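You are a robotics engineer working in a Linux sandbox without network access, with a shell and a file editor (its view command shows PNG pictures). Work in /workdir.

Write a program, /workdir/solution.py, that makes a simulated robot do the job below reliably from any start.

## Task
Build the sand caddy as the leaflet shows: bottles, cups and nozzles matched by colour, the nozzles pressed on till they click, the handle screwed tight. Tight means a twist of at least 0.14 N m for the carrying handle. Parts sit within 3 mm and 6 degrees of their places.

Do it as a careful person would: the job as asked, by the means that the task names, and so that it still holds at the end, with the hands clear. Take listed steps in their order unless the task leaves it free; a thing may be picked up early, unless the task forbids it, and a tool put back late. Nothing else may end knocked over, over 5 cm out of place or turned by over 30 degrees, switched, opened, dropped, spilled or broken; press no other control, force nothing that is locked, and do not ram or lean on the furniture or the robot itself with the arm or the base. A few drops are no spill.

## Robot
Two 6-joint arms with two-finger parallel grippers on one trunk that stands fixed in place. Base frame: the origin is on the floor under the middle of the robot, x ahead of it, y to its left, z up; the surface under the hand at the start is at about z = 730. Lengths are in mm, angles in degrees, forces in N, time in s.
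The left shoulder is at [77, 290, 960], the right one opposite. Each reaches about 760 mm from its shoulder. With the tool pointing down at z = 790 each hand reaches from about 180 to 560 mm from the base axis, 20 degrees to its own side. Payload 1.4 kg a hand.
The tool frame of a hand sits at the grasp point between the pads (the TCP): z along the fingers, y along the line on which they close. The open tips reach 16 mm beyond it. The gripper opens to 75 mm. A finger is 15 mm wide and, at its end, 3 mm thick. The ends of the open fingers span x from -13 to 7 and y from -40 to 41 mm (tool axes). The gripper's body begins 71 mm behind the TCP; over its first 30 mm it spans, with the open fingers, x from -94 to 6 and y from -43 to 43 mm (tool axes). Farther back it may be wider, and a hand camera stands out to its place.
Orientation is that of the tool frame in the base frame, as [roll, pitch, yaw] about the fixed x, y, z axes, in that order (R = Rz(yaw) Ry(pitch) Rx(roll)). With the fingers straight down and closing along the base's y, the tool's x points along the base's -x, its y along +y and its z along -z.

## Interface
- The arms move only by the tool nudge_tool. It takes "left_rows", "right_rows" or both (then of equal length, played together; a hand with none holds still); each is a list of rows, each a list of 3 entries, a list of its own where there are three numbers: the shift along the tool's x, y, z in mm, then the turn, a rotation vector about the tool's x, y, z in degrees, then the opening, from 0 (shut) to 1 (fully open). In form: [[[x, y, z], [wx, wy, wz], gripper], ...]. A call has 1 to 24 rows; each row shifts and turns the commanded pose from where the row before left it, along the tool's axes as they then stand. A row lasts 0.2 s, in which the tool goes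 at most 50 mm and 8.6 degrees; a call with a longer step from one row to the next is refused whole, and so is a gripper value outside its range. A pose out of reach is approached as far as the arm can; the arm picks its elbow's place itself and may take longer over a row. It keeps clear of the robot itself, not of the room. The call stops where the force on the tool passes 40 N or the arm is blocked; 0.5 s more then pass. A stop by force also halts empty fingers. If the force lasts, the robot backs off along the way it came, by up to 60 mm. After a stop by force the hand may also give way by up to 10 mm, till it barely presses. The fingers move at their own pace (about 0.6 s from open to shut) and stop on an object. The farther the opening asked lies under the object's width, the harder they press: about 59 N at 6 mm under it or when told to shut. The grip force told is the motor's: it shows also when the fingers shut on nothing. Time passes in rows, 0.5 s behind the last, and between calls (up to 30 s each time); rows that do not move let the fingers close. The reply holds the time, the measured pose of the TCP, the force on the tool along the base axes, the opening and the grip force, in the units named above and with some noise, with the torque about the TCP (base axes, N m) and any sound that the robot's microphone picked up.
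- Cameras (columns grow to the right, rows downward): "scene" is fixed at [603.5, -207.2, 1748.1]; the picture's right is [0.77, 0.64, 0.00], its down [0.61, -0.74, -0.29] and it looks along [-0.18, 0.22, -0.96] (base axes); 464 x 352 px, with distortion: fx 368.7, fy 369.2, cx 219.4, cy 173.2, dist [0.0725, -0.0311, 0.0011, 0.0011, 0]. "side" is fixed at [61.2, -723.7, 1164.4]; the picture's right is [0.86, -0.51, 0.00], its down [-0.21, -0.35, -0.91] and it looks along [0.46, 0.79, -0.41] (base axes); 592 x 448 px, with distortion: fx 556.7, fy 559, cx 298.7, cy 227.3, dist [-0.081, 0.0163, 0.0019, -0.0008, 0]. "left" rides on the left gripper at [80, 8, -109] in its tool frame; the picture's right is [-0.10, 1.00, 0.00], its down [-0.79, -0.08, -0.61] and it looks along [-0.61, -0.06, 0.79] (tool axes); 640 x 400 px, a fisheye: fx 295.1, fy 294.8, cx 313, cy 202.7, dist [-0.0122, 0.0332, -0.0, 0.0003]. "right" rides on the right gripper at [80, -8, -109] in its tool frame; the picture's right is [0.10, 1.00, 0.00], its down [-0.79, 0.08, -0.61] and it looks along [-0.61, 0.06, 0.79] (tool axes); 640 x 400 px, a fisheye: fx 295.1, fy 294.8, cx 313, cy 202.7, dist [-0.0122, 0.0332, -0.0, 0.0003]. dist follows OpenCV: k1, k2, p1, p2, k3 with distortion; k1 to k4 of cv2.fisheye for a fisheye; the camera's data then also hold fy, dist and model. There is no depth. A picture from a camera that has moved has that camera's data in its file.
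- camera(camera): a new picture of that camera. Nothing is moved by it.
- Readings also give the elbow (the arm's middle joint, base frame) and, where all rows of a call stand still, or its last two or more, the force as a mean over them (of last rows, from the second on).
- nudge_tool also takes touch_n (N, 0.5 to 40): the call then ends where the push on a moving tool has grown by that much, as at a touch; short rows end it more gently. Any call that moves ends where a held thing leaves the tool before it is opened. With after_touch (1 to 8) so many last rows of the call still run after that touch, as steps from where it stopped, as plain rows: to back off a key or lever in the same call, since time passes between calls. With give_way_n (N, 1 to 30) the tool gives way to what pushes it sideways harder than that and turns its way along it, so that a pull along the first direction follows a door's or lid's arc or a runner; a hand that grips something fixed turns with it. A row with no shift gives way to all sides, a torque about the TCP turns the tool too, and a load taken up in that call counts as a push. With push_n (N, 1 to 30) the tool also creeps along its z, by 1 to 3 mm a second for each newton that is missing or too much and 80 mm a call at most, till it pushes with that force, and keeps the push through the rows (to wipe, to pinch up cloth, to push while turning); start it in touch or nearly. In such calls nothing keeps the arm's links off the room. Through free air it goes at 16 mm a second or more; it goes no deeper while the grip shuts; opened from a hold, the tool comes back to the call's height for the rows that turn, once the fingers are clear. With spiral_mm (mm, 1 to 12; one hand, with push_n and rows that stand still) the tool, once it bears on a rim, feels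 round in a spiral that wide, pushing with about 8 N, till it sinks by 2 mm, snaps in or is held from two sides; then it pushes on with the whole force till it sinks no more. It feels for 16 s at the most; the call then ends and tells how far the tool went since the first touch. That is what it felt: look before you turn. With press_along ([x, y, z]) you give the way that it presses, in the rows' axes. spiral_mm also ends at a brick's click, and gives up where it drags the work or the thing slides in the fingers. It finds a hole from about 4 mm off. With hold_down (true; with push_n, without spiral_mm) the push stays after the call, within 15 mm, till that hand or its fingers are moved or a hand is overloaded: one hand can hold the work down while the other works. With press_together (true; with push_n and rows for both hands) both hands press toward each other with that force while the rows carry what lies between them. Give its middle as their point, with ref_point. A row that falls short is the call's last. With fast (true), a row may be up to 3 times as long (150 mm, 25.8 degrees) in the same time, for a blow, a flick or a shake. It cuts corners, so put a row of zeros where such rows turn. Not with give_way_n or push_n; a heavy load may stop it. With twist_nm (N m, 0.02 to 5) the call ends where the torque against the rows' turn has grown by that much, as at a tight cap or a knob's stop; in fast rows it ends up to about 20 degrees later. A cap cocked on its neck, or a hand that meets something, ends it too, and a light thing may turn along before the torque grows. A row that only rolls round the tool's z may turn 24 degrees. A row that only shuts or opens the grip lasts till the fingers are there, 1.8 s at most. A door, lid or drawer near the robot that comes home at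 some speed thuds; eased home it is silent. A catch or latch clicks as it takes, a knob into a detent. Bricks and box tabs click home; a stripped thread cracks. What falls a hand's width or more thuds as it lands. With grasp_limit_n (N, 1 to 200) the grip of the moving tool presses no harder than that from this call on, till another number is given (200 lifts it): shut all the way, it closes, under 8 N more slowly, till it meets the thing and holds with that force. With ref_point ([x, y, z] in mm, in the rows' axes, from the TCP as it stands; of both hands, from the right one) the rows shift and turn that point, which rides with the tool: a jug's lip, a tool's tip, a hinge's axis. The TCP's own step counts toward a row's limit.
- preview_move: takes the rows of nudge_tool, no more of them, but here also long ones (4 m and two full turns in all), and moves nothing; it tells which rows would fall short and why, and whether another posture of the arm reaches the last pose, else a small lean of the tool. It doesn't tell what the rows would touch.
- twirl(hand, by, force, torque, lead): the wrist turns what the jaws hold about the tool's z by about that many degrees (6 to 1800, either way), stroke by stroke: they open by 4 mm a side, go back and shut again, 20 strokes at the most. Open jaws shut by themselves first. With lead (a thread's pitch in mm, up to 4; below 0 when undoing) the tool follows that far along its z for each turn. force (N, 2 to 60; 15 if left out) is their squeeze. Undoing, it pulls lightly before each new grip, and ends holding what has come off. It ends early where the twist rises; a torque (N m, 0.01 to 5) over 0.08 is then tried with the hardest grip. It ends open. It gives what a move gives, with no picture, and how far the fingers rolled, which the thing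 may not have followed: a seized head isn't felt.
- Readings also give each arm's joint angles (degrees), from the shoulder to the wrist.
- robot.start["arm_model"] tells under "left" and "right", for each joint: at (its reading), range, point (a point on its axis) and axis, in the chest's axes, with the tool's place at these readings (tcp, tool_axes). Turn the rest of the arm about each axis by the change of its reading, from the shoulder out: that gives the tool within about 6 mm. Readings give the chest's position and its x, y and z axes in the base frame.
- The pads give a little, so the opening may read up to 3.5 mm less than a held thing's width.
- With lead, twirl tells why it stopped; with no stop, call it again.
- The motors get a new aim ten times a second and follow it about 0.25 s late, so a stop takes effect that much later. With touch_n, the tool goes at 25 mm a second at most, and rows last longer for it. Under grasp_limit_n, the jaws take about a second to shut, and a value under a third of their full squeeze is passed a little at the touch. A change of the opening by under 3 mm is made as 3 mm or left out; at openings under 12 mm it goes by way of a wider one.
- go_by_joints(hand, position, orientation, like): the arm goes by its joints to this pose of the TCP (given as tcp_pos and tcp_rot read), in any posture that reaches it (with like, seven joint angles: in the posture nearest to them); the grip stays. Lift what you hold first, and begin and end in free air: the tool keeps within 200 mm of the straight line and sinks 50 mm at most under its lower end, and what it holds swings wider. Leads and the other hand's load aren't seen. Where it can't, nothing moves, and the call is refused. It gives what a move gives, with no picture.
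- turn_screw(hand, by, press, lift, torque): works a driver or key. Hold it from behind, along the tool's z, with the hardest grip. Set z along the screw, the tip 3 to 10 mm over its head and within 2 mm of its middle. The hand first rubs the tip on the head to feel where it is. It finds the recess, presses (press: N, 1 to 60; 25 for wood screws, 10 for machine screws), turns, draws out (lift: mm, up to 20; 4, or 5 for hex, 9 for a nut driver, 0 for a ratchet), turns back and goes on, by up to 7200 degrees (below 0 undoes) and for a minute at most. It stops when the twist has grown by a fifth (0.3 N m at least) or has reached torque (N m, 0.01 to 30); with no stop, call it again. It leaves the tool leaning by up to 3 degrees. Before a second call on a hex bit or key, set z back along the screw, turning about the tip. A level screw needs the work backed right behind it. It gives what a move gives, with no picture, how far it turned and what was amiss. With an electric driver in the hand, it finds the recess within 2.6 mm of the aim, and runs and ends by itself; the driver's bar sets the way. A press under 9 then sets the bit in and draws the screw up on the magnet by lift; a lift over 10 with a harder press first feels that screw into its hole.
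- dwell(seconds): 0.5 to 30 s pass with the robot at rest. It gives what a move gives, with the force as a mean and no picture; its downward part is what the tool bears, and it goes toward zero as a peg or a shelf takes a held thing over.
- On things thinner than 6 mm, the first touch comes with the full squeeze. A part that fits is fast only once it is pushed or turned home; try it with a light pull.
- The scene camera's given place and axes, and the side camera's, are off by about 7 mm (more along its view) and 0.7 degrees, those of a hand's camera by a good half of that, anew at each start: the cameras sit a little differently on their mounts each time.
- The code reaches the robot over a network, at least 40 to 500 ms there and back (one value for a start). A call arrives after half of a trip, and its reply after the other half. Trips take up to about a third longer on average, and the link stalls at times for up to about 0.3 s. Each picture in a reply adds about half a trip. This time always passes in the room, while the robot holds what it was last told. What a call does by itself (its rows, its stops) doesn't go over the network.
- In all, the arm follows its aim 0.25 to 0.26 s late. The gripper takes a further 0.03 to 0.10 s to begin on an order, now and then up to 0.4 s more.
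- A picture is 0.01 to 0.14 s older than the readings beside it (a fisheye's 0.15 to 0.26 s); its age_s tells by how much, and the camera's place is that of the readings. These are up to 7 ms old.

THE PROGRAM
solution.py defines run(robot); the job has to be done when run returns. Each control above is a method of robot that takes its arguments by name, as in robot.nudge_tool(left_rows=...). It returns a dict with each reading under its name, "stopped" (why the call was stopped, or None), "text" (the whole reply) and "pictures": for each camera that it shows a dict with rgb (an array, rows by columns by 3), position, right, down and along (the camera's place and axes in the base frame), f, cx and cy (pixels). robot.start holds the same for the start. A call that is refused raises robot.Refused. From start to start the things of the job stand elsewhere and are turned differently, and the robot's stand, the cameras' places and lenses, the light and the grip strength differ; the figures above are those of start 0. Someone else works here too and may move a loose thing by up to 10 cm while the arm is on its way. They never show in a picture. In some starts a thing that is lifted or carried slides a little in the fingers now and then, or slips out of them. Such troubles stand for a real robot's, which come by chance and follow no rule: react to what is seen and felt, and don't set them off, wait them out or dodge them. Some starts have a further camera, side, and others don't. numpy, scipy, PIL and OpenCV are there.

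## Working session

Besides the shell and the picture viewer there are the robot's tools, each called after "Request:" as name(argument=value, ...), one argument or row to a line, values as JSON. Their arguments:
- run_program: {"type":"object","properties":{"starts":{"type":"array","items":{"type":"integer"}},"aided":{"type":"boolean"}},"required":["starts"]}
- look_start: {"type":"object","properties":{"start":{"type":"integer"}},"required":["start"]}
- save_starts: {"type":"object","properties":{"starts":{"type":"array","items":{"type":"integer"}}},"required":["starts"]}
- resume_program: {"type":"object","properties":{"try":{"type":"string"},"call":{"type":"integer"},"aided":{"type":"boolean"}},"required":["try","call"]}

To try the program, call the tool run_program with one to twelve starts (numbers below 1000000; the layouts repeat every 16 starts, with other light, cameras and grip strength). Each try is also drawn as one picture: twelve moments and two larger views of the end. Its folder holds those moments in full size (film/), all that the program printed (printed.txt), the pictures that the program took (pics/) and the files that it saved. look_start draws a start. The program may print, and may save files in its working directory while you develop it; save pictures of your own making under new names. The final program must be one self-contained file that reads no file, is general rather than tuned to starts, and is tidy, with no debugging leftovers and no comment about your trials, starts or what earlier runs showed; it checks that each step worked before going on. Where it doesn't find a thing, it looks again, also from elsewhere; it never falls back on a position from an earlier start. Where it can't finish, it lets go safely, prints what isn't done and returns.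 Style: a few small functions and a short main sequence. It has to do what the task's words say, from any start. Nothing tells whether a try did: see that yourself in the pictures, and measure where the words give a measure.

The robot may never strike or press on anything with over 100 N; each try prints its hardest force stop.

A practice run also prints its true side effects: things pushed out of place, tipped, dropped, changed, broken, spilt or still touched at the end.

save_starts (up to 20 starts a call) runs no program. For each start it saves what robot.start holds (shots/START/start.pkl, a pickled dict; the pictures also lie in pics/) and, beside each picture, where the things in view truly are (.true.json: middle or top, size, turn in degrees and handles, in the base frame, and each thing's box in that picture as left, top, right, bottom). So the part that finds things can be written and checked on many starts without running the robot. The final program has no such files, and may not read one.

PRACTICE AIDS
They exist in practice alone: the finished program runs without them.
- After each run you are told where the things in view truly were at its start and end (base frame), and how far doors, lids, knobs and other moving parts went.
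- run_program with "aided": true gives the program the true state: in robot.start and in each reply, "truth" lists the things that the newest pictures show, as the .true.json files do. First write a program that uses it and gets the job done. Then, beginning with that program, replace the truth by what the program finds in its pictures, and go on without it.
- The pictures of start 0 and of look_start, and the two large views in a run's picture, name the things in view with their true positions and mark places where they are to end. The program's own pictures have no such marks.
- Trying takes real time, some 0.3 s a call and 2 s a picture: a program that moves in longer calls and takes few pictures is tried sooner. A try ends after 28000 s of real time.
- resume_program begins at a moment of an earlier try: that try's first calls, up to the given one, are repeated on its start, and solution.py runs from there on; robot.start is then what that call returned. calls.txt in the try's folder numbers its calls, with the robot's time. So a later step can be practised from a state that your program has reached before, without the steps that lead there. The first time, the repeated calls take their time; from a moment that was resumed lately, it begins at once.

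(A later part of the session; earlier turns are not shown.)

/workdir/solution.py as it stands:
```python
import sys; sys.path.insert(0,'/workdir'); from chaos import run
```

```bash
cd /workdir && cat src/e_handling.py
```

```text
# ---------------------------------------------------------------- moving among the things

BLADE = np.linspace(FINGER, np.roll(FINGER, 1, axis=0), 4).reshape(-1, 3)
GRIP_HEIGHT = {"bottle": 58, "nozzle": 21, "handle": 146}  # where the grasp point goes, above a standing thing's bottom
PINCHED = {"bottle": 54, "nozzle": 6, "handle": 143}  # where along its axis the pads take it
LIFT = {"bottle": (90, 85), "nozzle": (40, 45), "handle": (25, 105)}  # the room needed above where it stood and its seat
RIGHTING = {"bottle": 14, "nozzle": 38, "handle": 0}  # a lean from which it falls back onto its bottom
VIEWS = np.array([(540, 310), (330, 330), (520, 130), (330, 130), (430, 360), (430, 220)])  # points on an arm's side
SLACK = 18  # how much wider than a thing the fingers open
SIDE_ROOM = 190  # how far the hand may go out beyond the outermost part


def clearance(arm, tool, opening, ignored=None):
    """How far the hand at a pose, with its load, stays from the other things."""
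    blade = BLADE + [0, opening / 2, 0]
    points = [HAND_BULK, blade, blade * [1, -1, 1]]
    if arm.load:
        half = 0.8 * arm.load.radius
        points.append(apply(arm.load.place, block((-half, -half, 0), (half, half, arm.load.height))))
    points, least = apply(tool, np.vstack(points)), np.inf
    for thing in arm.things:
        if thing.place is not None and thing.carrier is not arm and thing is not ignored:
            local = apply(inv(thing.pose), points)
            gaps = np.c_[norm(local[:, :2], axis=1) - thing.radius, np.maximum(local[:, 2] - thing.height, -local[:, 2])]
            least = min(least, (norm(np.maximum(gaps, 0), axis=1) + np.minimum(gaps.max(1), 0)).min())
    return least


def cross_over(arm, goal, floor):
    """Go up, across and down to a pose, as low as the things on the way allow, but not under the floor."""
    start, first = arm.pose, None
    with suppress(Failure):
        for height in max(start[2, 3], goal[2, 3], floor) + np.arange(0, 260, 15):
            first, last = (arm.solve(arm.within_reach(shifted(end, UP * (height - end[2, 3])))) for end in (start, goal))
            gaps = [clearance(arm, arm.true(angles), arm.opening) for angles in np.linspace(first, last, 25)]
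            if min(gaps) >= min(20, gaps[0] - 2, gaps[-1] - 2) > 5:
                break
    if first is None:
        first, last = arm.links, arm.solve(arm.within_reach(goal))
    count = int(max(norm((arm.true(last) - arm.true(first))[:3, 3]) / 26, np.abs(last - first).max() / 4.5)) + 1
    eased = (1 - np.cos(np.linspace(0, np.pi, count + 1))) / 2
    if not arm.glide(*[arm.true(first + (last - first) * part) for part in eased], goal, pace=44):
        raise Failure(f"the {arm.side} hand was stopped on its way")


def park(arm):
    berth = pointing(0, 10, (300, 1.1 * arm.base[1], TABLE + 240))
    if norm(change(inv(berth) @ arm.pose)) > 30:
        cross_over(arm, berth, TABLE + 240)


def travel(arm, goal, floor=TABLE):
    """Go to a pose, with the other arm out of the way."""
    park(arm.other)
    cross_over(arm, goal, floor)


def view(arm, point, height, tilt=15, turn=0):
    """A hand pose at a height above the table from which the camera looks at a point just beyond the fingertips."""
    tool = pointing(arm.bearing(point) + turn, tilt, (*point[:2], TABLE + height))
    return arm.within_reach(shifted(tool, tool[:3, 0] * [1, 1, 0] * 0.35 * height))


def search(arm, *wanted):
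    """Look over the table from one place after another, the arm's own side first, till some things are found."""
    for looker in (arm, arm.other, arm, arm.other):
        for _ in VIEWS:
            point = VIEWS[looker.views_taken % len(VIEWS)] * [1, np.sign(looker.base[1])]
            looker.views_taken += 1
            travel(looker, view(looker, point, 225, 5, -looker.bearing(point)), TABLE + 225)
            found = survey(looker, wanted)
            wanted = [thing for thing in wanted if thing not in found]
            if not wanted:
                return
        for thing in wanted:
            thing.upset = True
    raise Failure(f"the {wanted[0].name} is nowhere to be seen")


def clearest(arm, options, thing, rise, ignored=None):
    """Of (cost, pose) options for handling a thing, the best one to come down to: clear of others and within reach."""
    side = np.sign(arm.base[1])
    wall = max([330, *(side * other.middle[1] for other in arm.things if other.place is not None)]) + SIDE_ROOM

    def worth(option):
        cost, tool = option
        gaps = [clearance(arm, shifted(tool, UP * up), thing.width + SLACK, ignored) for up in (0, 25, 50)]
        return min(18, wall - (side * apply(tool, HAND_BULK)[:, 1]).max(), *gaps) - cost

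    for _, tool in sorted(options, key=worth, reverse=True):
        way_down = [shifted(tool, UP * up) for up in (rise, rise / 2, 0)]
        if all(map(arm.reaches, way_down)) and arm.may_go(*way_down):
            return tool
    raise Failure(f"the {arm.side} hand finds no way to reach with the {thing.name}")


def standing_grasps(arm, thing):
    """Grasps with their costs, which are high where the thing could not be put on its seat that way."""
    def placeable(tilt):
        over = thing.seat + UP * GRIP_HEIGHT[thing.kind]
        tools = (pointing(arm.bearing(over) + turn, tilt, over) for turn in (0, 60, -60, 100, -100))
        return any(arm.reaches(tool) and arm.reaches(shifted(tool, UP * LIFT[thing.kind][1])) for tool in tools)

    point = apply(thing.pose, UP * GRIP_HEIGHT[thing.kind])
    costs = {tilt: 0.3 * abs(tilt - 12) + (0 if placeable(tilt) else 20) for tilt in (-28, -20, -12, -5, 3, 12, 18, 24, 30, 36)}
    return [(cost + 0.05 * abs(turn), pointing(arm.bearing(point) + turn, tilt, point))
            for tilt, cost in costs.items() for turn in range(-80, 81, 20)]


def lying_grasps(thing):
    """Grasps across a lying thing with their costs, which are low where the hand has little to turn to stand it up."""
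    point, (x, y, _) = apply(thing.pose, UP * PINCHED[thing.kind]), thing.pose[:3, 2]
    options = []
    for heading, way in ((np.degrees(np.arctan2(y, x)), -1), (np.degrees(np.arctan2(-y, -x)), 1)):
        for tilt in range(-32, 45, 4):
            for askew in (0, 15, -15, 30, -30):
                tool = pointing(heading + askew, tilt, point) @ pose(at=(0, 0, thing.radius - 21))
                options.append((0.2 * (44 - way * tilt + abs(askew)), tool))
    return options


def grip(arm, thing, grasp):
    """Go to a grasp and shut the fingers, which centres the thing between them. Tells whether they hold it."""
    arm.glide(grasp, pace=10)
    arm.settle(grasp, within=1.4)
    arm.set_opening(0)
    if not arm.grips(thing):
        arm.set_opening(thing.width + SLACK)
        return False
    seen, pinched = inv(arm.pose) @ thing.pose, UP * PINCHED[thing.kind]
    pitch = np.degrees(np.arctan2(seen[0, 2], seen[2, 2]))
    thing.carrier, thing.place = arm, pose((0, pitch, 0), apply(seen, pinched) * [1, 0, 1]) @ pose(at=-pinched)
    return True


def let_go(arm, thing, place, carrier=None):
    thing.carrier, thing.place = carrier, place
    arm.set_opening(thing.width + SLACK)
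    arm.glide(arm.within_reach(shifted(arm.pose, UP * (thing.height - GRIP_HEIGHT[thing.kind] + 36))))


def pick_up(arm, thing):
    """Look at a thing from near by and, if it is where it was, pick it up. Tells whether the hand has it."""
    planned, fallen = thing.pose, lies(thing.pose)
    options = lying_grasps(thing) if fallen else standing_grasps(arm, thing)
    grasp = clearest(arm, options, thing, 50 if fallen else LIFT[thing.kind][0], thing)
    arm.grip = (thing.width + SLACK) / 75
    travel(arm, shifted(grasp, UP * (thing.height - GRIP_HEIGHT[thing.kind] + 32)))
    if thing not in survey(arm, [thing]):
        thing.place = None
        return False
    ends = UP * [[0], [thing.height]]
    if norm(apply(thing.pose, ends) - apply(planned, ends), axis=1).max() > 12:
        return False
    moved = apply(thing.pose, UP * PINCHED[thing.kind]) - apply(planned, UP * PINCHED[thing.kind])
    if not grip(arm, thing, shifted(grasp, moved)):
        thing.place, thing.upset = None, True
        return False
    arm.glide(shifted(arm.pose, UP * 25), pace=10, rest=0)
    return True


def set_down(arm, thing):
    """Put the held thing on the bare table: standing if the hand can turn that far, else lying handy for that."""
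    righting, lying = RIGHTING[thing.kind], thing.lying
    points = [np.array([x, np.sign(arm.base[1]) * y]) for x in (260, 295) for y in range(190, 400, 60)]
    options = [(0.2 * abs(lean), thing.resting(point, lean, arm.bearing(point) + turn, TABLE) @ inv(thing.place))
               for lean in {0, righting / 2, -righting / 2, righting, -righting, lying, -lying}
               for turn in (80, -80, 45, -45, 0) for point in points]
    tool = clearest(arm, options, thing, 50)
    travel(arm, shifted(tool, UP * 30), TABLE + 110)
    arm.glide(shifted(tool, -2 * UP), pace=4)
    where = tool @ thing.place
    let_go(arm, thing, where if lies(where) else thing.resting(thing.middle, floor=TABLE))


def take(arm, thing):
    """Get a thing upright into the hand that is nearer to it. Returns that arm."""
    for _ in range(10):
        if thing.place is None:
            search(arm, thing)
        if norm(thing.middle - arm.base) > norm(thing.middle - arm.other.base) + 60:
            arm = arm.other
        if pick_up(arm, thing):
            if not lies(thing.pose):
                return arm
            set_down(arm, thing)
    raise Failure(f"the {thing.name} could not be taken")


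def holding(thing, at, heading):
    """The hand pose that has the held thing upright with its bottom at a point."""
    hand = inv(thing.place)
    return pose((0, 0, heading - heading_of(hand)), at) @ hand
```

```bash
cd /workdir && cat src/f_task.py
```

```text
# ---------------------------------------------------------------- the job

WORK_X = 310  # where both arms reach all of the foot
UPRIGHT_WRIST = 10.4  # the tilt that puts the wrist right above the grasp point
TIGHT = 0.17  # N m over the twist of the freely turning handle


def find_foot(arm, foot):
    """Place the foot, looking from one place after another."""
    known = [] if foot.place is None else [foot.place[:2, 3]]
    for point in (*known, (470, 0), (330, 0), (470, 140), (470, -140)):
        travel(arm, view(arm, point, 230, 10), TABLE + 230)
        picture = arm.picture()
        for guess in (*(guess_foot(arm, picture, height) for height in (24, 50, 92)), foot.place):
            if guess is not None and Sighting(arm, picture, {foot: FOOT_ROUGH}, FAR, guess).accept():
                return
    raise Failure("the foot is nowhere to be seen")


def calibrate(arm, foot):
    """Learn the arm's errors from views of the foot, which also gives both arms one frame."""
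    known = foot.place
    find_foot(arm, foot)
    if norm((foot.place - known)[:3, 3]) < 60 and abs(change(known @ inv(foot.place))[5]) < 10:
        stand = pose(at=-arm.base) @ known @ inv(foot.place) @ pose(at=arm.base)
        arm.errors[BASE] = change(stand @ step(arm.errors[BASE]))
        foot.put(known)
    for height, tilt, turn in ((130, 15, 35), (90, 30, 0), (130, 15, -35), (200, 5, 0)):
        travel(arm, view(arm, foot.place[:3, 3], height, tilt, turn))
        if not look(arm, {foot: STILL}, FAR):
            find_foot(arm, foot)


def drag(arm, foot, goal):
    """Slide the gripped foot toward a point, as far as the hand can go and keeps hold of it, and let it go."""
    foot.put(foot.pose, arm)
    grasp, start = arm.pose, foot.pose[:3, 3]
    with suppress(Failure):
        for count in range(24):
            way, come = (goal - foot.pose[:3, 3]) * [1, 1, 0], (foot.pose[:3, 3] - start) * [1, 1, 0]
            ahead = shifted(grasp, come + way * min(1, (18 if count < 5 else 30) / norm(way)))
            if norm(way) < 8 or not (arm.reaches(ahead) and arm.may_go(ahead)):
                break
            lead = arm.command - arm.links
            arm.send([arm.solve(between(arm.pose, ahead, part)) + lead for part in (0.5, 1)], rest=1)
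    arm.anchor()
    foot.put(pose((0, 0, heading_of(foot.pose)), (*foot.pose[:2, 3], TABLE)))
    if arm.grips(foot):
        arm.set_opening(foot.width + 14)


def draw_near(arm, foot):
    """Take the foot by the collar of its stud and bring it to where both arms can work on it."""
    goal = np.array([WORK_X, 0.55 * foot.place[1, 3], TABLE])
    for _ in range(6):
        middle = foot.place[:3, 3]
        if norm(middle - goal) < 25:
            return
        collar = middle + UP * (COLLAR_TOP - 1)
        grasps = [pointing(arm.bearing(middle), tilt, collar) @ pose(at=(0, 0, -12)) for tilt in range(15, 45, 5)]
        grasp = clearest(arm, list(enumerate(grasps)), foot, 30, foot)
        arm.grip = (foot.width + 14) / 75
        travel(arm, shifted(grasp, UP * 30))
        if look(arm, {foot: FOOT_RESTING}):
            grasp = shifted(grasp, foot.place[:3, 3] - middle)
            arm.glide(grasp, pace=12)
            arm.settle(grasp)
            arm.set_opening(0)
            drag(arm, foot, goal)
            arm.glide(shifted(arm.pose, UP * 60))
        find_foot(arm, foot)
    raise Failure("the foot could not be drawn near")


def set_up(left, right, foot):
    """Calibrate both arms and bring the foot within their reach."""
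    for arm in (right, left):
        arm.anchor()
        arm.calibrate_mount()
        park(arm)
    find_foot(left, foot)
    near = min(left, right, key=lambda arm: norm(arm.base - foot.place[:3, 3]))
    calibrate(near, foot)
    draw_near(near, foot)
    calibrate(near.other, foot)


def sees_both(arm, thing, foot):
    """Place the held thing, which may have slid in the fingers, and the foot by one picture."""
    picture, below = arm.picture(), {thing.base: SEATED, foot: FOOT_RESTING}
    sighting = Sighting(arm, picture, {thing: HELD, **below})
    if sighting.score < SEEN[thing.kind][1] + 0.3:
        pinched = pose(at=UP * PINCHED[thing.kind])
        slides = [(0, 0, 0), *np.diag([8, 8, 12]), *np.diag([-8, -8, -12])]
        guesses = [thing.place @ pinched @ pose((0, pitch, 0), (x, 0, z)) @ inv(pinched) for x, z, pitch in slides]
        slid = best_of(Sighting(arm, picture, {thing: SLID, **below}, FAR, guess) for guess in guesses)
        sighting = slid if slid.score > sighting.score + 0.1 else sighting
    return sighting.sees(foot) and sighting.accept()


def offer(arm, thing, foot):
    """Carry the held thing to just above its seat, checking both on the way. Returns the hand's heading."""
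    for _ in range(3):
        options = [(0.05 * abs(turn), holding(thing, thing.seat, arm.bearing(thing.seat) + turn)) for turn in range(-100, 101, 20)]
        heading = heading_of(clearest(arm, options, thing, LIFT[thing.kind][1], thing.base))
        for height in (LIFT[thing.kind][1], thing.entry + 12):
            travel(arm, holding(thing, thing.seat + UP * height, heading))
            if not sees_both(arm, thing, foot):
                break
        else:
            return heading
        find_foot(arm, foot)
    raise Failure(f"the {thing.name} could not be brought to its place")


def lower(arm, thing, heading, aim):
    """Lower the held thing onto a point and let it bear there lightly. Returns how far below the point it has sunk."""
    bottom = thing.place[:3, 3]
    arm.glide(holding(thing, aim + UP * 5, heading), pace=5, rest=1)
    arm.settle(holding(thing, aim + UP * 4, heading), bottom, 1.2)
    arm.glide(holding(thing, aim - UP, heading), pace=2, rest=0)
    arm.send([arm.command + arm.lead_for(-UP * force, bottom) for force in (2.5, 5)])
    return aim[2] - thing.pose[2, 3] - GIVE * arm.force[2]


def enter(arm, thing, foot):
    """Set the held thing into its seat. A touch on the rim tells what the camera can't: how far away the thing is."""
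    for _ in range(3):
        heading = offer(arm, thing, foot)
        axes, rim = pose((0, 0, heading))[:3, :3], thing.seat + UP * thing.entry
        sunk = lower(arm, thing, heading, rim + axes @ (0, 5, 0))
        sight = (thing.pose - arm.pose @ arm.mount)[:3, 3]
        if abs(sunk) < 5:
            thing.put(shifted(thing.pose, sight * sunk / sight[2]), arm)
            for aside in ((0, 0, 0), (0, 0, 0), (1.3, 0, 0), (-1.3, 0, 0), (0, 1.3, 0), (0, -1.3, 0)):
                if lower(arm, thing, heading, rim + axes @ aside) > 1.5:
                    return heading
        arm.glide(shifted(arm.pose, UP * 15))
    raise Failure(f"the {thing.name} doesn't go in")


def slide_in(arm, thing, foot, short=0):
    """Enter the held thing and slide it down till it is at most so far short of its seat."""
    heading = enter(arm, thing, foot)
    arm.glide(holding(thing, thing.seat + UP * (short - 3), heading), pace=4)
    if (thing.pose[:3, 3] - thing.seat)[2] > short + 3:
        arm.glide(holding(thing, thing.seat + UP * (thing.entry + 12), heading), pace=4)
        raise Failure(f"the {thing.name} doesn't slide down")


def leave(arm, thing, foot):
    """Let go of a part that is on, and see that it sits in its place."""
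    let_go(arm, thing, thing.home, thing.base)
    for turn in (None, 25, -25):
        if turn:
            travel(arm, view(arm, thing.seat, thing.seat[2] - TABLE + thing.height + 45, 20, turn))
        sighting = Sighting(arm, arm.picture(), {thing: SEATED, foot: FOOT_RESTING})
        sighting.accept()
        if sighting.score > 0.8 * SEEN[thing.kind][1]:
            return
    thing.put(None)
    raise Failure(f"the {thing.name} isn't in its place")


def seat_bottle(arm, bottle, foot):
    slide_in(arm, bottle, foot)
    leave(arm, bottle, foot)


def press(arm, nozzle, heading):
    """Press the held nozzle down, harder and harder, and ease off. Tells whether it clicked."""
    arm.clicked = False
    for force in (10, 16, 21, 26, 30, 34):
        if not arm.clicked:
            arm.send([arm.links + arm.lead_for(-UP * force, nozzle.place[:3, 3])], rest=3)
    arm.glide(holding(nozzle, nozzle.seat, heading), pace=2)
    return arm.clicked


def press_nozzle(arm, nozzle, foot):
    """Without a click the nozzle is taken higher up, lest the fingertips bear on the bottle, and pressed again."""
    heading = enter(arm, nozzle, foot)
    for _ in range(4):
        if press(arm, nozzle, heading):
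            break
        nozzle.carrier, nozzle.place = nozzle.base, shifted(nozzle.home, UP * 2)
        arm.set_opening(nozzle.width + 7)
        if not grip(arm, nozzle, pose(arm.pose[:3, :3], apply(nozzle.pose, UP * (GRIP_HEIGHT["nozzle"] + 1)))):
            break
    leave(arm, nozzle, foot)
    if not arm.clicked:
        raise Failure(f"the {nozzle.name} doesn't click")


def swing(arm, point, turn):
    """Turn the hand about the vertical through a point, to a heading so far from the arm's bearing."""
    bearing = arm.bearing(point)
    now = (heading_of(arm.pose) - bearing + 180) % 360 - 180
    turns = np.linspace(now, turn, int(abs(turn - now) / 7.6) + 2)[1:]
    if not arm.follow([pointing(bearing + angle, UPRIGHT_WRIST, point) for angle in turns]):
        raise Failure("the hand was stopped in a stroke")
    return pointing(bearing + turn, UPRIGHT_WRIST, point)


def tighten(arm, handle):
    """Turn the handle, stroke by stroke, till its twist has risen. The grip is light enough to slip then."""
    knob, twists = apply(handle.pose, UP * (GRIP_HEIGHT["handle"] - 3)), []
    for squeeze in [23] * 7 + [27] * 3:
        arm.set_opening(handle.width + SLACK)
        arm.settle(swing(arm, knob, 90))
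        arm.set_opening(0, grasp_limit_n=squeeze)
        arm.send([], rest=3)
        for turn in (45, 0, -45, -90):
            swing(arm, knob - 2 * UP, turn)
            twists.append(arm.torque[2])
            if twists[-1] - np.median(twists) > TIGHT and arm.grips(handle):
                swing(arm, knob - 2 * UP, turn - 8)
                return True
    return False


def screw_handle(arm, handle, foot):
    slide_in(arm, handle, foot, THREAD)
    handle.carrier, handle.place = foot, shifted(handle.home, UP * THREAD / 2)
    tight = tighten(arm, handle)
    leave(arm, handle, foot)
    if not tight:
        raise Failure("the handle doesn't get tight")


def free_hand(arm):
    """Set down what the hand holds, and park it. If that is gone, it and its neighbours may have fallen over."""
    thing = arm.load
    with suppress(Failure):
        if thing and arm.grips(thing):
            set_down(arm, thing)
    if arm.load and not arm.grips(thing):
        thing.put(None)
        for part in arm.things:
            part.upset = True
    with suppress(Failure):
        park(arm)


def put_on(arm, thing, foot):
    """Take a part and fix it in its place, beginning again after a mishap."""
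    fix = {"bottle": seat_bottle, "nozzle": press_nozzle, "handle": screw_handle}[thing.kind]
    for _ in range(6):
        try:
            return fix(thing.carrier or take(arm, thing), thing, foot)
        except (Failure, arm.robot.Refused) as trouble:
            if thing.carrier is thing.base:
                raise
            print(f"Trying again: {trouble}")
            free_hand(thing.carrier or arm)
    raise Failure(f"the {thing.name} could not be put on")


def run(robot):
    foot, bottles, nozzles, handle = make_parts()
    parts = [*bottles, *nozzles, handle]
    left, right = (Arm(robot, side, [foot, *parts]) for side in ("left", "right"))
    left.other, right.other = right, left
    try:
        set_up(left, right, foot)
        search(right, *nozzles, handle)
        search(left, *bottles)
        for part in parts:
            put_on(left if part in bottles else right, part, foot)
        print("The sand caddy is built.")
    except (Failure, robot.Refused) as trouble:
        missing = [part.name for part in parts if part.carrier is not part.base]
        print(f"Stopped: {trouble}. Not put on: {', '.join(missing) or 'nothing'}.")
    for arm in (left, right):
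        with suppress(robot.Refused):
            free_hand(arm)
```

```bash
cd /workdir && cp core.py solution.py && cat dev.py && cat full.py && cat chaos.py && cat build.py
```

```text
"""Development hooks: logs every call, keeps the truth, draws the fits."""
import numpy as np, pickle, cv2, os, time, core
from core import *
np.set_printoptions(precision=2,suppress=True,linewidth=220)
LOG=open('dev.txt','a',buffering=1)
def log(*a): print(*a,file=LOG)
class Spy:
    def __init__(s,robot): s.r=robot; s.start=robot.start; s.Refused=robot.Refused; s.truth={}; s.n=0; s.note(robot.start); s.t=robot.start.get('t',0); s.pic=None
    def note(s,r):
        for t in r.get('truth') or []: s.truth[t['name']]=t
    def __getattr__(s,name):
        def call(**kw):
            r=getattr(s.r,name)(**kw); s.note(r); s.n+=1; s.t=r.get('t',s.t)
            if name=='camera': s.pic=r['pictures']; return r
            extra=[l for l in r['text'].split('\n') if not l.startswith(('t:','left_','right_','chest','left joints allow','right joints allow','stops so far','head pan'))]
            if (extra and extra!=['every row is in reach']) or r['stopped']: log('   !!',s.n,name,r['stopped'],extra)
            return r
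        return call
    def true(s,thing):
        n={'foot':'caddy foot','handle':'carrying handle'}.get(thing.name,thing.name.replace('bottle','sand bottle')); t=s.truth.get(n)
        return t and (t['centre'],t['yaw'],t['tilt'],t['foot_top_z'])
_init=Sighting.__init__; count=[0]; DRAW=[True]
def init(self,arm,picture,loose,reaches=NEAR,guess=None):
    t0=time.process_time(); _init(self,arm,picture,loose,reaches,guess); self.picture=picture; self.dt=time.process_time()-t0
    if guess is None or self.sought.kind=='foot': report(self)
def report(self,tag='fit'):
    count[0]+=1; arm,picture,loose=self.arm,self.picture,self.loose; mv=self.x[27:]
    log(f'   {tag} {count[0]} call {getattr(arm.robot,"n",0)}',' '.join(f'{t.name}:{self.match[t]:.2f}' for t in loose),'moved',mv,'pass',self.x[PASSING][:3],f'{self.dt:.1f}s')
    if DRAW[0]:
        im=cv2.resize(np.clip(picture.rgb,0,255).astype(np.uint8)[...,::-1],None,fx=2,fy=2,interpolation=cv2.INTER_CUBIC)
        scene=dict(zip(self.before,self.in_camera(self.x,self.before)))
        for t in loose:
            p,n,pa=outline(picture,scene,t)
            if not len(p): continue
            uv=picture.pixels(apply(scene[t],p)); off,w=picture.edges(uv,n,pa,2)
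            for u,o,ww in zip(uv,off,w): cv2.circle(im,tuple(((u+.5)*2-.5).round().astype(int).tolist()),1,(255,255,255) if ww>0 and abs(o)<1.1 else (0,0,255),-1)
        os.makedirs('fit',exist_ok=True); cv2.imwrite(f'fit/{count[0]:03d}.jpg',im,[cv2.IMWRITE_JPEG_QUALITY,85])
Sighting.__init__=init
_best=core.best_of
def best_of(ss):
    ss=list(ss); b=_best(ss); report(b,f'best of {len(ss)} (lean {lean_of(b.places(b.x)[b.sought]):.0f})'); return b
core.best_of=best_of
def state(arm,tag=''):
    p=arm.pose; log(f'{tag} call {arm.robot.n} t={arm.robot.t} {arm.side} at',p[:3,3],'head',round(heading_of(p),1),'tilt',round(180-lean_of(p),1),'lead',arm.command-arm.motors,'F',arm.force,'T',arm.torque,'open',arm.opening,arm.squeeze)
_glide=Arm.glide
def glide(self,*goals,**kw):
    r=_glide(self,*goals,**kw); log('   glide call',self.robot.n,'t',self.robot.t,'to',goals[-1][:3,3],'miss',self.pose[:3,3]-goals[-1][:3,3],'dq',self.links-self.solve(goals[-1]),'lead',self.command-self.links,'trim',self.trim); return r
Arm.glide=glide
_picture=Arm.picture
def picture(self):
    p=_picture(self); robot=self.robot; os.makedirs('obs',exist_ok=True); others=[self.other]
    for a in [self,*others]: a.robot=None
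    pickle.dump((self,{**{k:v for k,v in robot.pic[self.side].items() if k!='rgb'},'jpg':cv2.imencode('.png',np.asarray(robot.pic[self.side]['rgb'])[...,::-1])[1]},dict(robot.truth)),open(f'obs/{robot.n:03d}.pkl','wb'))
    for a in [self,*others]: a.robot=robot
    return p
Arm.picture=picture
_lower=core.lower
def lower(arm,thing,heading,aim):
    r=_lower(arm,thing,heading,aim); ax=pose((0,0,heading))[:3,:3]
    log(f'LOWER {thing.name} call {arm.robot.n} aim',(aim-thing.seat)@ax,'at',(thing.pose[:3,3]-thing.seat)@ax,f'sunk {r:.2f} lean {lean_of(thing.pose):.1f} F',arm.force); return r
core.lower=lower
_lead=Arm.lead_for
def lead_for(arm,force,point):
    t=[t for t in arm.things if t.carrier is arm]
    if t and t[0].base: log(f'   push {force} call {arm.robot.n} now at',t[0].pose[:3,3]-t[0].seat,'F',arm.force,'T',arm.torque,'open',arm.opening)
    return _lead(arm,force,point)
Arm.lead_for=lead_for
_put_on=core.put_on; ARMS=[]
_arm_init=Arm.__init__
def arm_init(self,*a): _arm_init(self,*a); ARMS.append(self)
Arm.__init__=arm_init
def put_on(arm,thing,foot):
    save(ARMS,'before_'+thing.name.replace(' ','_')); r=_put_on(arm,thing,foot); log('PLACED',thing.name,'call',arm.robot.n,'t',arm.robot.t,arm.robot.true(thing),'base',arm.robot.true(thing.base)); return r
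core.put_on=put_on
_swing=core.swing
def swing(arm,point,turn):
    r=_swing(arm,point,turn); log('SWING',turn,'call',arm.robot.n,'miss',arm.pose[:3,3]-point,'F',arm.force,'T',arm.torque,'open',arm.opening,arm.squeeze); return r
core.swing=swing
_print=print
def cprint(*a): _print(*a); log('PRINT',*a)
core.print=cprint
def save(arms,tag):
    robot=arms[0].robot
    for a in arms: a.robot=None
    pickle.dump((robot.n,arms),open(f'{tag}.pkl','wb'))
    for a in arms: a.robot=robot
    log('SAVED',tag,'call',robot.n,'t',robot.t)
def load(robot,path):
    robot.n,arms=pickle.load(open('/workdir/runs/'+path+'.pkl','rb'))
    for a in arms: a.robot=robot; a.clicked=False; a.views_taken=getattr(a,'views_taken',0)
    ARMS[:]=arms
    f,B,N,H=make_parts(); arms[0].other,arms[1].other=arms[1],arms[0]
    for t,new in zip(arms[0].things,[f,*B,*N,H]):
        for k,v in vars(new).items():
            if k not in ('carrier','place','base') and (k!='upset' or k not in vars(t)): setattr(t,k,v)
    return arms

def wrap(name):
    f=getattr(core,name)
    def g(arm,thing,*a):
        log(name.upper(),thing.name,'call',arm.robot.n,arm.side,'est',None if thing.place is None else (thing.middle,round(lean_of(thing.pose))),'true',arm.robot.true(thing))
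        r=f(arm,thing,*a); log('  ',name,'->',r,'call',arm.robot.n,'est',None if thing.place is None else (thing.middle,round(lean_of(thing.pose))),'true',arm.robot.true(thing),'tool',round(heading_of(arm.pose)),round(180-lean_of(arm.pose))); return r
    setattr(core,name,g)
for name in ('pick_up','set_down','grip'): wrap(name)
from dev import *
def run(robot): core.run(Spy(robot))
"""The whole program, with drops injected into some carries."""
from dev import *
import dev
class Chaos(Spy):
    def __init__(s,robot,chance):
        super().__init__(robot); s.rng=np.random.default_rng(int(abs(robot.start['left_tcp_pos'][0])*10)+SEED[0]); s.fuse=None; s.held=None; s.chance=chance; s.drops=0
    def nudge_tool(s,**kw):
        side='left' if 'left_rows' in kw else 'right'; rows=kw[side+'_rows']; arm=[a for a in ARMS if a.side==side][0]; load=arm.load
        plain=Spy.__getattr__(s,'nudge_tool')
        if load is not None and load.kind!='foot' and rows[0][2]==0:
            if load is not s.held:
                s.held=load; s.fuse=int(s.rng.integers(3,18)) if s.rng.random()<s.chance[load.kind] and s.drops<4 else None
            if s.fuse is not None:
                if s.fuse<len(rows):
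                    k=s.fuse; s.fuse=None; s.drops+=1; w=(load.width+14)/75
                    new=rows[:k]+[[r[0],r[1],w] for r in rows[k:k+2]]+[[[0,0,0],[0,0,0],w]]*2+[[[0,0,0],[0,0,0],0]]*2
                    r=dict(plain(**{side+'_rows':new[:24]})); r['stopped']='slipped'; log('CHAOS dropped',load.name,'call',s.n,'from',load.pose[:3,3]); return r
                s.fuse-=len(rows)
        elif load is None and s.held is not None and s.held.carrier not in ARMS: s.held=None
        return plain(**kw)
SEED=[0]
def run(robot):
    core.run(Chaos(robot,{'bottle':0.25,'nozzle':0.25,'handle':0.5})); save(ARMS,'end')
import glob,sys
open('core.py','w').write(''.join(open(f).read() for f in sorted(glob.glob('src/*.py'))).rstrip()+'\n')
```

Request:
run_program(
  starts=[100,101,102,103,104,105],
)

```text
start 100: the program ran to its end; ended at 897 s after 532 calls; force stops 0; side effects: none; picture: runs/033_start100/film.png
truly, at the start (base frame, mm): caddy foot middle [492.0, 107.0, 747.0], turned -105.0 degrees; red sand bottle middle [542.0, 311.0, 772.0], turned -142.0 degrees; yellow sand bottle middle [550.0, 498.0, 772.0], turned -67.0 degrees; green sand bottle middle [548.0, 404.0, 772.0], turned -92.0 degrees; blue sand bottle middle [449.0, 445.0, 772.0], turned 112.0 degrees; purple sand bottle middle [460.0, 362.0, 772.0], turned -67.0 degrees; red nozzle middle [554.0, -173.0, 749.0], turned -91.0 degrees; yellow nozzle middle [467.0, -259.0, 749.0], turned -91.0 degrees; green nozzle middle [471.0, -89.0, 749.0], turned -91.0 degrees; blue nozzle middle [470.0, -173.0, 749.0], turned -91.0 degrees; purple nozzle middle [554.0, -88.0, 749.0], turned -91.0 degrees; carrying handle middle [552.0, -268.0, 812.0], turned -91.0 degrees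; bottle tray middle [506.0, 406.0, 737.0], turned -92.0 degrees; nozzle tray middle [514.0, -178.0, 738.0], turned -91.0 degrees; caddy leaflet middle [737.0, 138.0, 863.0], turned -93.0 degrees
truly, at the end (base frame, mm): caddy foot middle [324.0, 62.0, 747.0], turned -102.0 degrees; red sand bottle middle [268.0, 73.0, 782.0], turned 130.0 degrees; yellow sand bottle middle [295.0, 14.0, 782.0], turned -159.0 degrees; green sand bottle middle [361.0, 21.0, 782.0], turned -166.0 degrees; blue sand bottle middle [374.0, 86.0, 782.0], turned 58.0 degrees; purple sand bottle middle [317.0, 118.0, 782.0], turned -111.0 degrees; red nozzle middle [268.0, 73.0, 828.0], turned -82.0 degrees; yellow nozzle middle [295.0, 14.0, 827.0], turned -43.0 degrees; green nozzle middle [361.0, 21.0, 827.0], turned -71.0 degrees; blue nozzle middle [374.0, 86.0, 827.0], turned -56.0 degrees; purple nozzle middle [317.0, 118.0, 827.0], turned -55.0 degrees; carrying handle middle [324.0, 62.0, 829.0], turned -39.0 degrees; bottle tray middle [506.0, 406.0, 737.0], turned -92.0 degrees; nozzle tray middle [514.0, -178.0, 738.0], turned -91.0 degrees
The sand caddy is built.

start 101: the program ran to its end; ended at 835 s after 480 calls; force stops 0; side effects: none; picture: runs/033_start101/film.png
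truly, at the start (base frame, mm): caddy foot middle [443.0, -34.0, 747.0], turned -80.0 degrees; red sand bottle middle [507.0, 167.0, 772.0], turned -139.0 degrees; yellow sand bottle middle [505.0, 355.0, 772.0], turned -64.0 degrees; green sand bottle middle [508.0, 261.0, 772.0], turned -89.0 degrees; blue sand bottle middle [339.0, 346.0, 768.0], turned 129.0 degrees; purple sand bottle middle [423.0, 214.0, 772.0], turned -64.0 degrees; red nozzle middle [505.0, -325.0, 749.0], turned -93.0 degrees; yellow nozzle middle [414.0, -407.0, 749.0], turned -93.0 degrees; green nozzle middle [425.0, -237.0, 749.0], turned -93.0 degrees; blue nozzle middle [421.0, -321.0, 749.0], turned -93.0 degrees; purple nozzle middle [508.0, -240.0, 749.0], turned -93.0 degrees; carrying handle middle [500.0, -420.0, 812.0], turned -93.0 degrees; bottle tray middle [466.0, 261.0, 737.0], turned -89.0 degrees; nozzle tray middle [465.0, -328.0, 738.0], turned -93.0 degrees; teal t-shirt middle [701.0, 345.0, 762.0], its own corners (two of the hem, then the upper outer ends) [[622.0, 340.0, 731.0], [694.0, 349.0, 731.0], [750.0, 247.0, 731.0], [646.0, 422.0, 731.0]], the middle of its top edge [785.0, 323.0, 735.0], 20% lying open
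truly, at the end (base frame, mm): caddy foot middle [241.0, 39.0, 747.0], turned -80.0 degrees; red sand bottle middle [247.0, 254.0, 768.0], turned -112.0 degrees; yellow sand bottle middle [234.0, -16.0, 782.0], turned -30.0 degrees; green sand bottle middle [291.0, 15.0, 782.0], turned -38.0 degrees; blue sand bottle middle [280.0, 80.0, 782.0], turned 76.0 degrees; purple sand bottle middle [216.0, 89.0, 782.0], turned -86.0 degrees; red nozzle middle [505.0, -325.0, 749.0], turned -93.0 degrees; yellow nozzle middle [414.0, -407.0, 749.0], turned -93.0 degrees; green nozzle middle [425.0, -237.0, 749.0], turned -93.0 degrees; blue nozzle middle [421.0, -321.0, 749.0], turned -93.0 degrees; purple nozzle middle [508.0, -240.0, 749.0], turned -93.0 degrees; carrying handle middle [500.0, -420.0, 812.0], turned -93.0 degrees; nozzle tray middle [465.0, -328.0, 738.0], turned -93.0 degrees; bottle tray middle [466.0, 261.0, 737.0], turned -89.0 degrees; batik mat middle [680.0, -342.0, 754.0], its own corners [[761.0, -301.0, 731.0], [679.0, -440.0, 733.0], [738.0, -390.0, 754.0], [622.0, -274.0, 731.0]], 22% lying open
Trying again: the green bottle could not be brought to its place
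Trying again: the green bottle has slipped out of the fingers
Trying again: the left hand finds no way to reach with the red bottle
Trying again: the red bottle could not be brought to its place
Trying again: the red bottle could not be brought to its place
Trying again: the red bottle could not be brought to its place
Trying again: the red bottle could not be brought to its place
Trying again: the left hand finds no way to reach with the red bottle
Stopped: the red bottle could not be put on. Not put on: red bottle, purple nozzle, blue nozzle, green nozzle, yellow nozzle, red nozzle, handle.

start 102: the program ran to its end; ended at 857 s after 613 calls; force stops 0; side effects: none; picture: runs/033_start102/film.png
truly, at the start (base frame, mm): caddy foot middle [461.0, 25.0, 747.0], turned -76.0 degrees; red sand bottle middle [503.0, 227.0, 772.0], turned -140.0 degrees; yellow sand bottle middle [503.0, 415.0, 772.0], turned -65.0 degrees; green sand bottle middle [505.0, 321.0, 772.0], turned -90.0 degrees; blue sand bottle middle [311.0, 332.0, 768.0], turned -59.0 degrees; purple sand bottle middle [419.0, 275.0, 772.0], turned -65.0 degrees; red nozzle middle [483.0, -246.0, 749.0], turned -97.0 degrees; yellow nozzle middle [387.0, -321.0, 749.0], turned -97.0 degrees; green nozzle middle [409.0, -152.0, 749.0], turned -97.0 degrees; blue nozzle middle [400.0, -236.0, 749.0], turned -97.0 degrees; purple nozzle middle [492.0, -161.0, 749.0], turned -97.0 degrees; carrying handle middle [471.0, -340.0, 812.0], turned -97.0 degrees; nozzle tray middle [443.0, -245.0, 738.0], turned -97.0 degrees; bottle tray middle [463.0, 321.0, 737.0], turned -90.0 degrees
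truly, at the end (base frame, mm): caddy foot middle [312.0, 10.0, 747.0], turned -77.0 degrees; red sand bottle middle [257.0, -2.0, 782.0], turned 152.0 degrees; yellow sand bottle middle [308.0, -46.0, 782.0], turned -134.0 degrees; green sand bottle middle [364.0, -12.0, 782.0], turned -138.0 degrees; blue sand bottle middle [349.0, 53.0, 782.0], turned -108.0 degrees; purple sand bottle middle [283.0, 58.0, 782.0], turned -109.0 degrees; red nozzle middle [257.0, -2.0, 827.0], turned -68.0 degrees; yellow nozzle middle [308.0, -46.0, 827.0], turned -46.0 degrees; green nozzle middle [364.0, -12.0, 827.0], turned -77.0 degrees; blue nozzle middle [349.0, 53.0, 827.0], turned -57.0 degrees; purple nozzle middle [283.0, 58.0, 827.0], turned -57.0 degrees; carrying handle middle [312.0, 10.0, 829.0], turned -41.0 degrees; nozzle tray middle [443.0, -245.0, 738.0], turned -97.0 degrees; bottle tray middle [463.0, 321.0, 737.0], turned -90.0 degrees; batik mat middle [681.0, -292.0, 754.0], its own corners [[761.0, -251.0, 731.0], [679.0, -390.0, 733.0], [738.0, -340.0, 754.0], [622.0, -224.0, 731.0]], 22% lying open
The sand caddy is built.

start 103: the program ran to its end; ended at 754 s after 548 calls; force stops 0; side effects: none; picture: runs/033_start103/film.png
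truly, at the start (base frame, mm): caddy foot middle [453.0, -96.0, 747.0], turned 148.0 degrees; red sand bottle middle [503.0, 127.0, 772.0], turned -140.0 degrees; yellow sand bottle middle [503.0, 315.0, 772.0], turned -65.0 degrees; green sand bottle middle [505.0, 221.0, 772.0], turned -90.0 degrees; blue sand bottle middle [278.0, 258.0, 768.0], turned 77.0 degrees; purple sand bottle middle [419.0, 175.0, 772.0], turned -65.0 degrees; red nozzle middle [486.0, -373.0, 749.0], turned -94.0 degrees; yellow nozzle middle [394.0, -453.0, 749.0], turned -94.0 degrees; green nozzle middle [407.0, -284.0, 749.0], turned -94.0 degrees; blue nozzle middle [402.0, -368.0, 749.0], turned -94.0 degrees; purple nozzle middle [490.0, -288.0, 749.0], turned -94.0 degrees; carrying handle middle [479.0, -467.0, 812.0], turned -94.0 degrees; bottle tray middle [463.0, 221.0, 737.0], turned -90.0 degrees; nozzle tray middle [446.0, -375.0, 738.0], turned -94.0 degrees; teal t-shirt middle [701.0, 295.0, 762.0], its own corners (two of the hem, then the upper outer ends) [[622.0, 290.0, 731.0], [694.0, 299.0, 731.0], [750.0, 197.0, 731.0], [646.0, 372.0, 731.0]], the middle of its top edge [785.0, 273.0, 735.0], 20% lying open
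truly, at the end (base frame, mm): caddy foot middle [319.0, -47.0, 747.0], turned 148.0 degrees; red sand bottle middle [348.0, 1.0, 782.0], turned 154.0 degrees; yellow sand bottle middle [283.0, -3.0, 782.0], turned -161.0 degrees; green sand bottle middle [266.0, -68.0, 782.0], turned -180.0 degrees; blue sand bottle middle [323.0, -102.0, 782.0], turned 95.0 degrees; purple sand bottle middle [374.0, -61.0, 782.0], turned -94.0 degrees; red nozzle middle [348.0, 1.0, 827.0], turned -98.0 degrees; yellow nozzle middle [283.0, -3.0, 828.0], turned -16.0 degrees; green nozzle middle [266.0, -68.0, 827.0], turned -48.0 degrees; blue nozzle middle [323.0, -102.0, 827.0], turned -26.0 degrees; purple nozzle middle [374.0, -61.0, 827.0], turned -58.0 degrees; carrying handle middle [319.0, -47.0, 829.0], turned -27.0 degrees; nozzle tray middle [446.0, -375.0, 738.0], turned -94.0 degrees; bottle tray middle [463.0, 221.0, 737.0], turned -90.0 degrees
The sand caddy is built.

start 104: the program ran to its end; ended at 1016 s after 605 calls; force stops 0; side effects: none; picture: runs/033_start104/film.png
truly, at the start (base frame, mm): caddy foot middle [464.0, 32.0, 747.0], turned 7.0 degrees; red sand bottle middle [484.0, 225.0, 772.0], turned -144.0 degrees; yellow sand bottle middle [499.0, 413.0, 772.0], turned -69.0 degrees; green sand bottle middle [494.0, 319.0, 772.0], turned -94.0 degrees; blue sand bottle middle [431.0, 394.0, 772.0], turned -137.0 degrees; purple sand bottle middle [404.0, 280.0, 772.0], turned -69.0 degrees; red nozzle middle [487.0, -248.0, 749.0], turned -89.0 degrees; yellow nozzle middle [403.0, -337.0, 749.0], turned -89.0 degrees; green nozzle middle [400.0, -167.0, 749.0], turned -89.0 degrees; blue nozzle middle [403.0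, -251.0, 749.0], turned -89.0 degrees; purple nozzle middle [483.0, -163.0, 749.0], turned -89.0 degrees; carrying handle middle [490.0, -343.0, 812.0], turned -89.0 degrees; nozzle tray middle [447.0, -254.0, 738.0], turned -89.0 degrees; bottle tray middle [452.0, 322.0, 737.0], turned -94.0 degrees; caddy leaflet middle [696.0, 30.0, 863.0], turned -91.0 degrees; batik mat middle [681.0, -292.0, 754.0], its own corners [[761.0, -251.0, 731.0], [679.0, -390.0, 733.0], [738.0, -340.0, 754.0], [622.0, -224.0, 731.0]], 22% lying open
truly, at the end (base frame, mm): caddy foot middle [313.0, 29.0, 747.0], turned 1.0 degrees; red sand bottle middle [314.0, -26.0, 782.0], turned -166.0 degrees; yellow sand bottle middle [366.0, 14.0, 782.0], turned -126.0 degrees; green sand bottle middle [344.0, 76.0, 782.0], turned -135.0 degrees; blue sand bottle middle [279.0, 75.0, 782.0], turned 123.0 degrees; purple sand bottle middle [260.0, 11.0, 782.0], turned -120.0 degrees; red nozzle middle [314.0, -26.0, 827.0], turned -88.0 degrees; yellow nozzle middle [366.0, 14.0, 827.0], turned -36.0 degrees; green nozzle middle [344.0, 76.0, 828.0], turned -54.0 degrees; blue nozzle middle [279.0, 75.0, 827.0], turned -55.0 degrees; purple nozzle middle [260.0, 11.0, 827.0], turned -49.0 degrees; carrying handle middle [313.0, 29.0, 829.0], turned -31.0 degrees; bottle tray middle [452.0, 322.0, 737.0], turned -94.0 degrees; nozzle tray middle [447.0, -254.0, 738.0], turned -89.0 degrees
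The sand caddy is built.

start 105: the program ran to its end; ended at 731 s after 544 calls; force stops 0; side effects: none; picture: runs/033_start105/film.png
truly, at the start (base frame, mm): caddy foot middle [448.0, -19.0, 747.0], turned -60.0 degrees; red sand bottle middle [499.0, 162.0, 772.0], turned -144.0 degrees; yellow sand bottle middle [511.0, 350.0, 772.0], turned -69.0 degrees; green sand bottle middle [507.0, 256.0, 772.0], turned -94.0 degrees; blue sand bottle middle [398.0, 316.0, 772.0], turned 71.0 degrees; purple sand bottle middle [418.0, 215.0, 772.0], turned -69.0 degrees; red nozzle middle [490.0, -303.0, 749.0], turned -94.0 degrees; yellow nozzle middle [399.0, -385.0, 749.0], turned -94.0 degrees; green nozzle middle [411.0, -215.0, 749.0], turned -94.0 degrees; blue nozzle middle [407.0, -299.0, 749.0], turned -94.0 degrees; purple nozzle middle [494.0, -219.0, 749.0], turned -94.0 degrees; carrying handle middle [484.0, -398.0, 812.0], turned -94.0 degrees; bottle tray middle [465.0, 258.0, 737.0], turned -94.0 degrees; nozzle tray middle [450.0, -306.0, 738.0], turned -94.0 degrees
truly, at the end (base frame, mm): caddy foot middle [311.0, 0.0, 747.0], turned -59.0 degrees; red sand bottle middle [263.0, -28.0, 782.0], turned 156.0 degrees; yellow sand bottle middle [322.0, -55.0, 782.0], turned -107.0 degrees; green sand bottle middle [366.0, -6.0, 782.0], turned -133.0 degrees; blue sand bottle middle [333.0, 50.0, 782.0], turned 47.0 degrees; purple sand bottle middle [268.0, 36.0, 782.0], turned -107.0 degrees; red nozzle middle [263.0, -28.0, 827.0], turned -80.0 degrees; yellow nozzle middle [322.0, -55.0, 827.0], turned -37.0 degrees; green nozzle middle [366.0, -6.0, 827.0], turned -61.0 degrees; blue nozzle middle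 [333.0, 50.0, 827.0], turned -60.0 degrees; purple nozzle middle [268.0, 36.0, 827.0], turned -45.0 degrees; carrying handle middle [311.0, 0.0, 829.0], turned -31.0 degrees; nozzle tray middle [450.0, -306.0, 738.0], turned -94.0 degrees; bottle tray middle [465.0, 258.0, 737.0], turned -94.0 degrees; batik mat middle [680.0, -342.0, 754.0], its own corners [[761.0, -301.0, 731.0], [679.0, -440.0, 733.0], [738.0, -390.0, 754.0], [622.0, -274.0, 731.0]], 22% lying open
The sand caddy is built.
```

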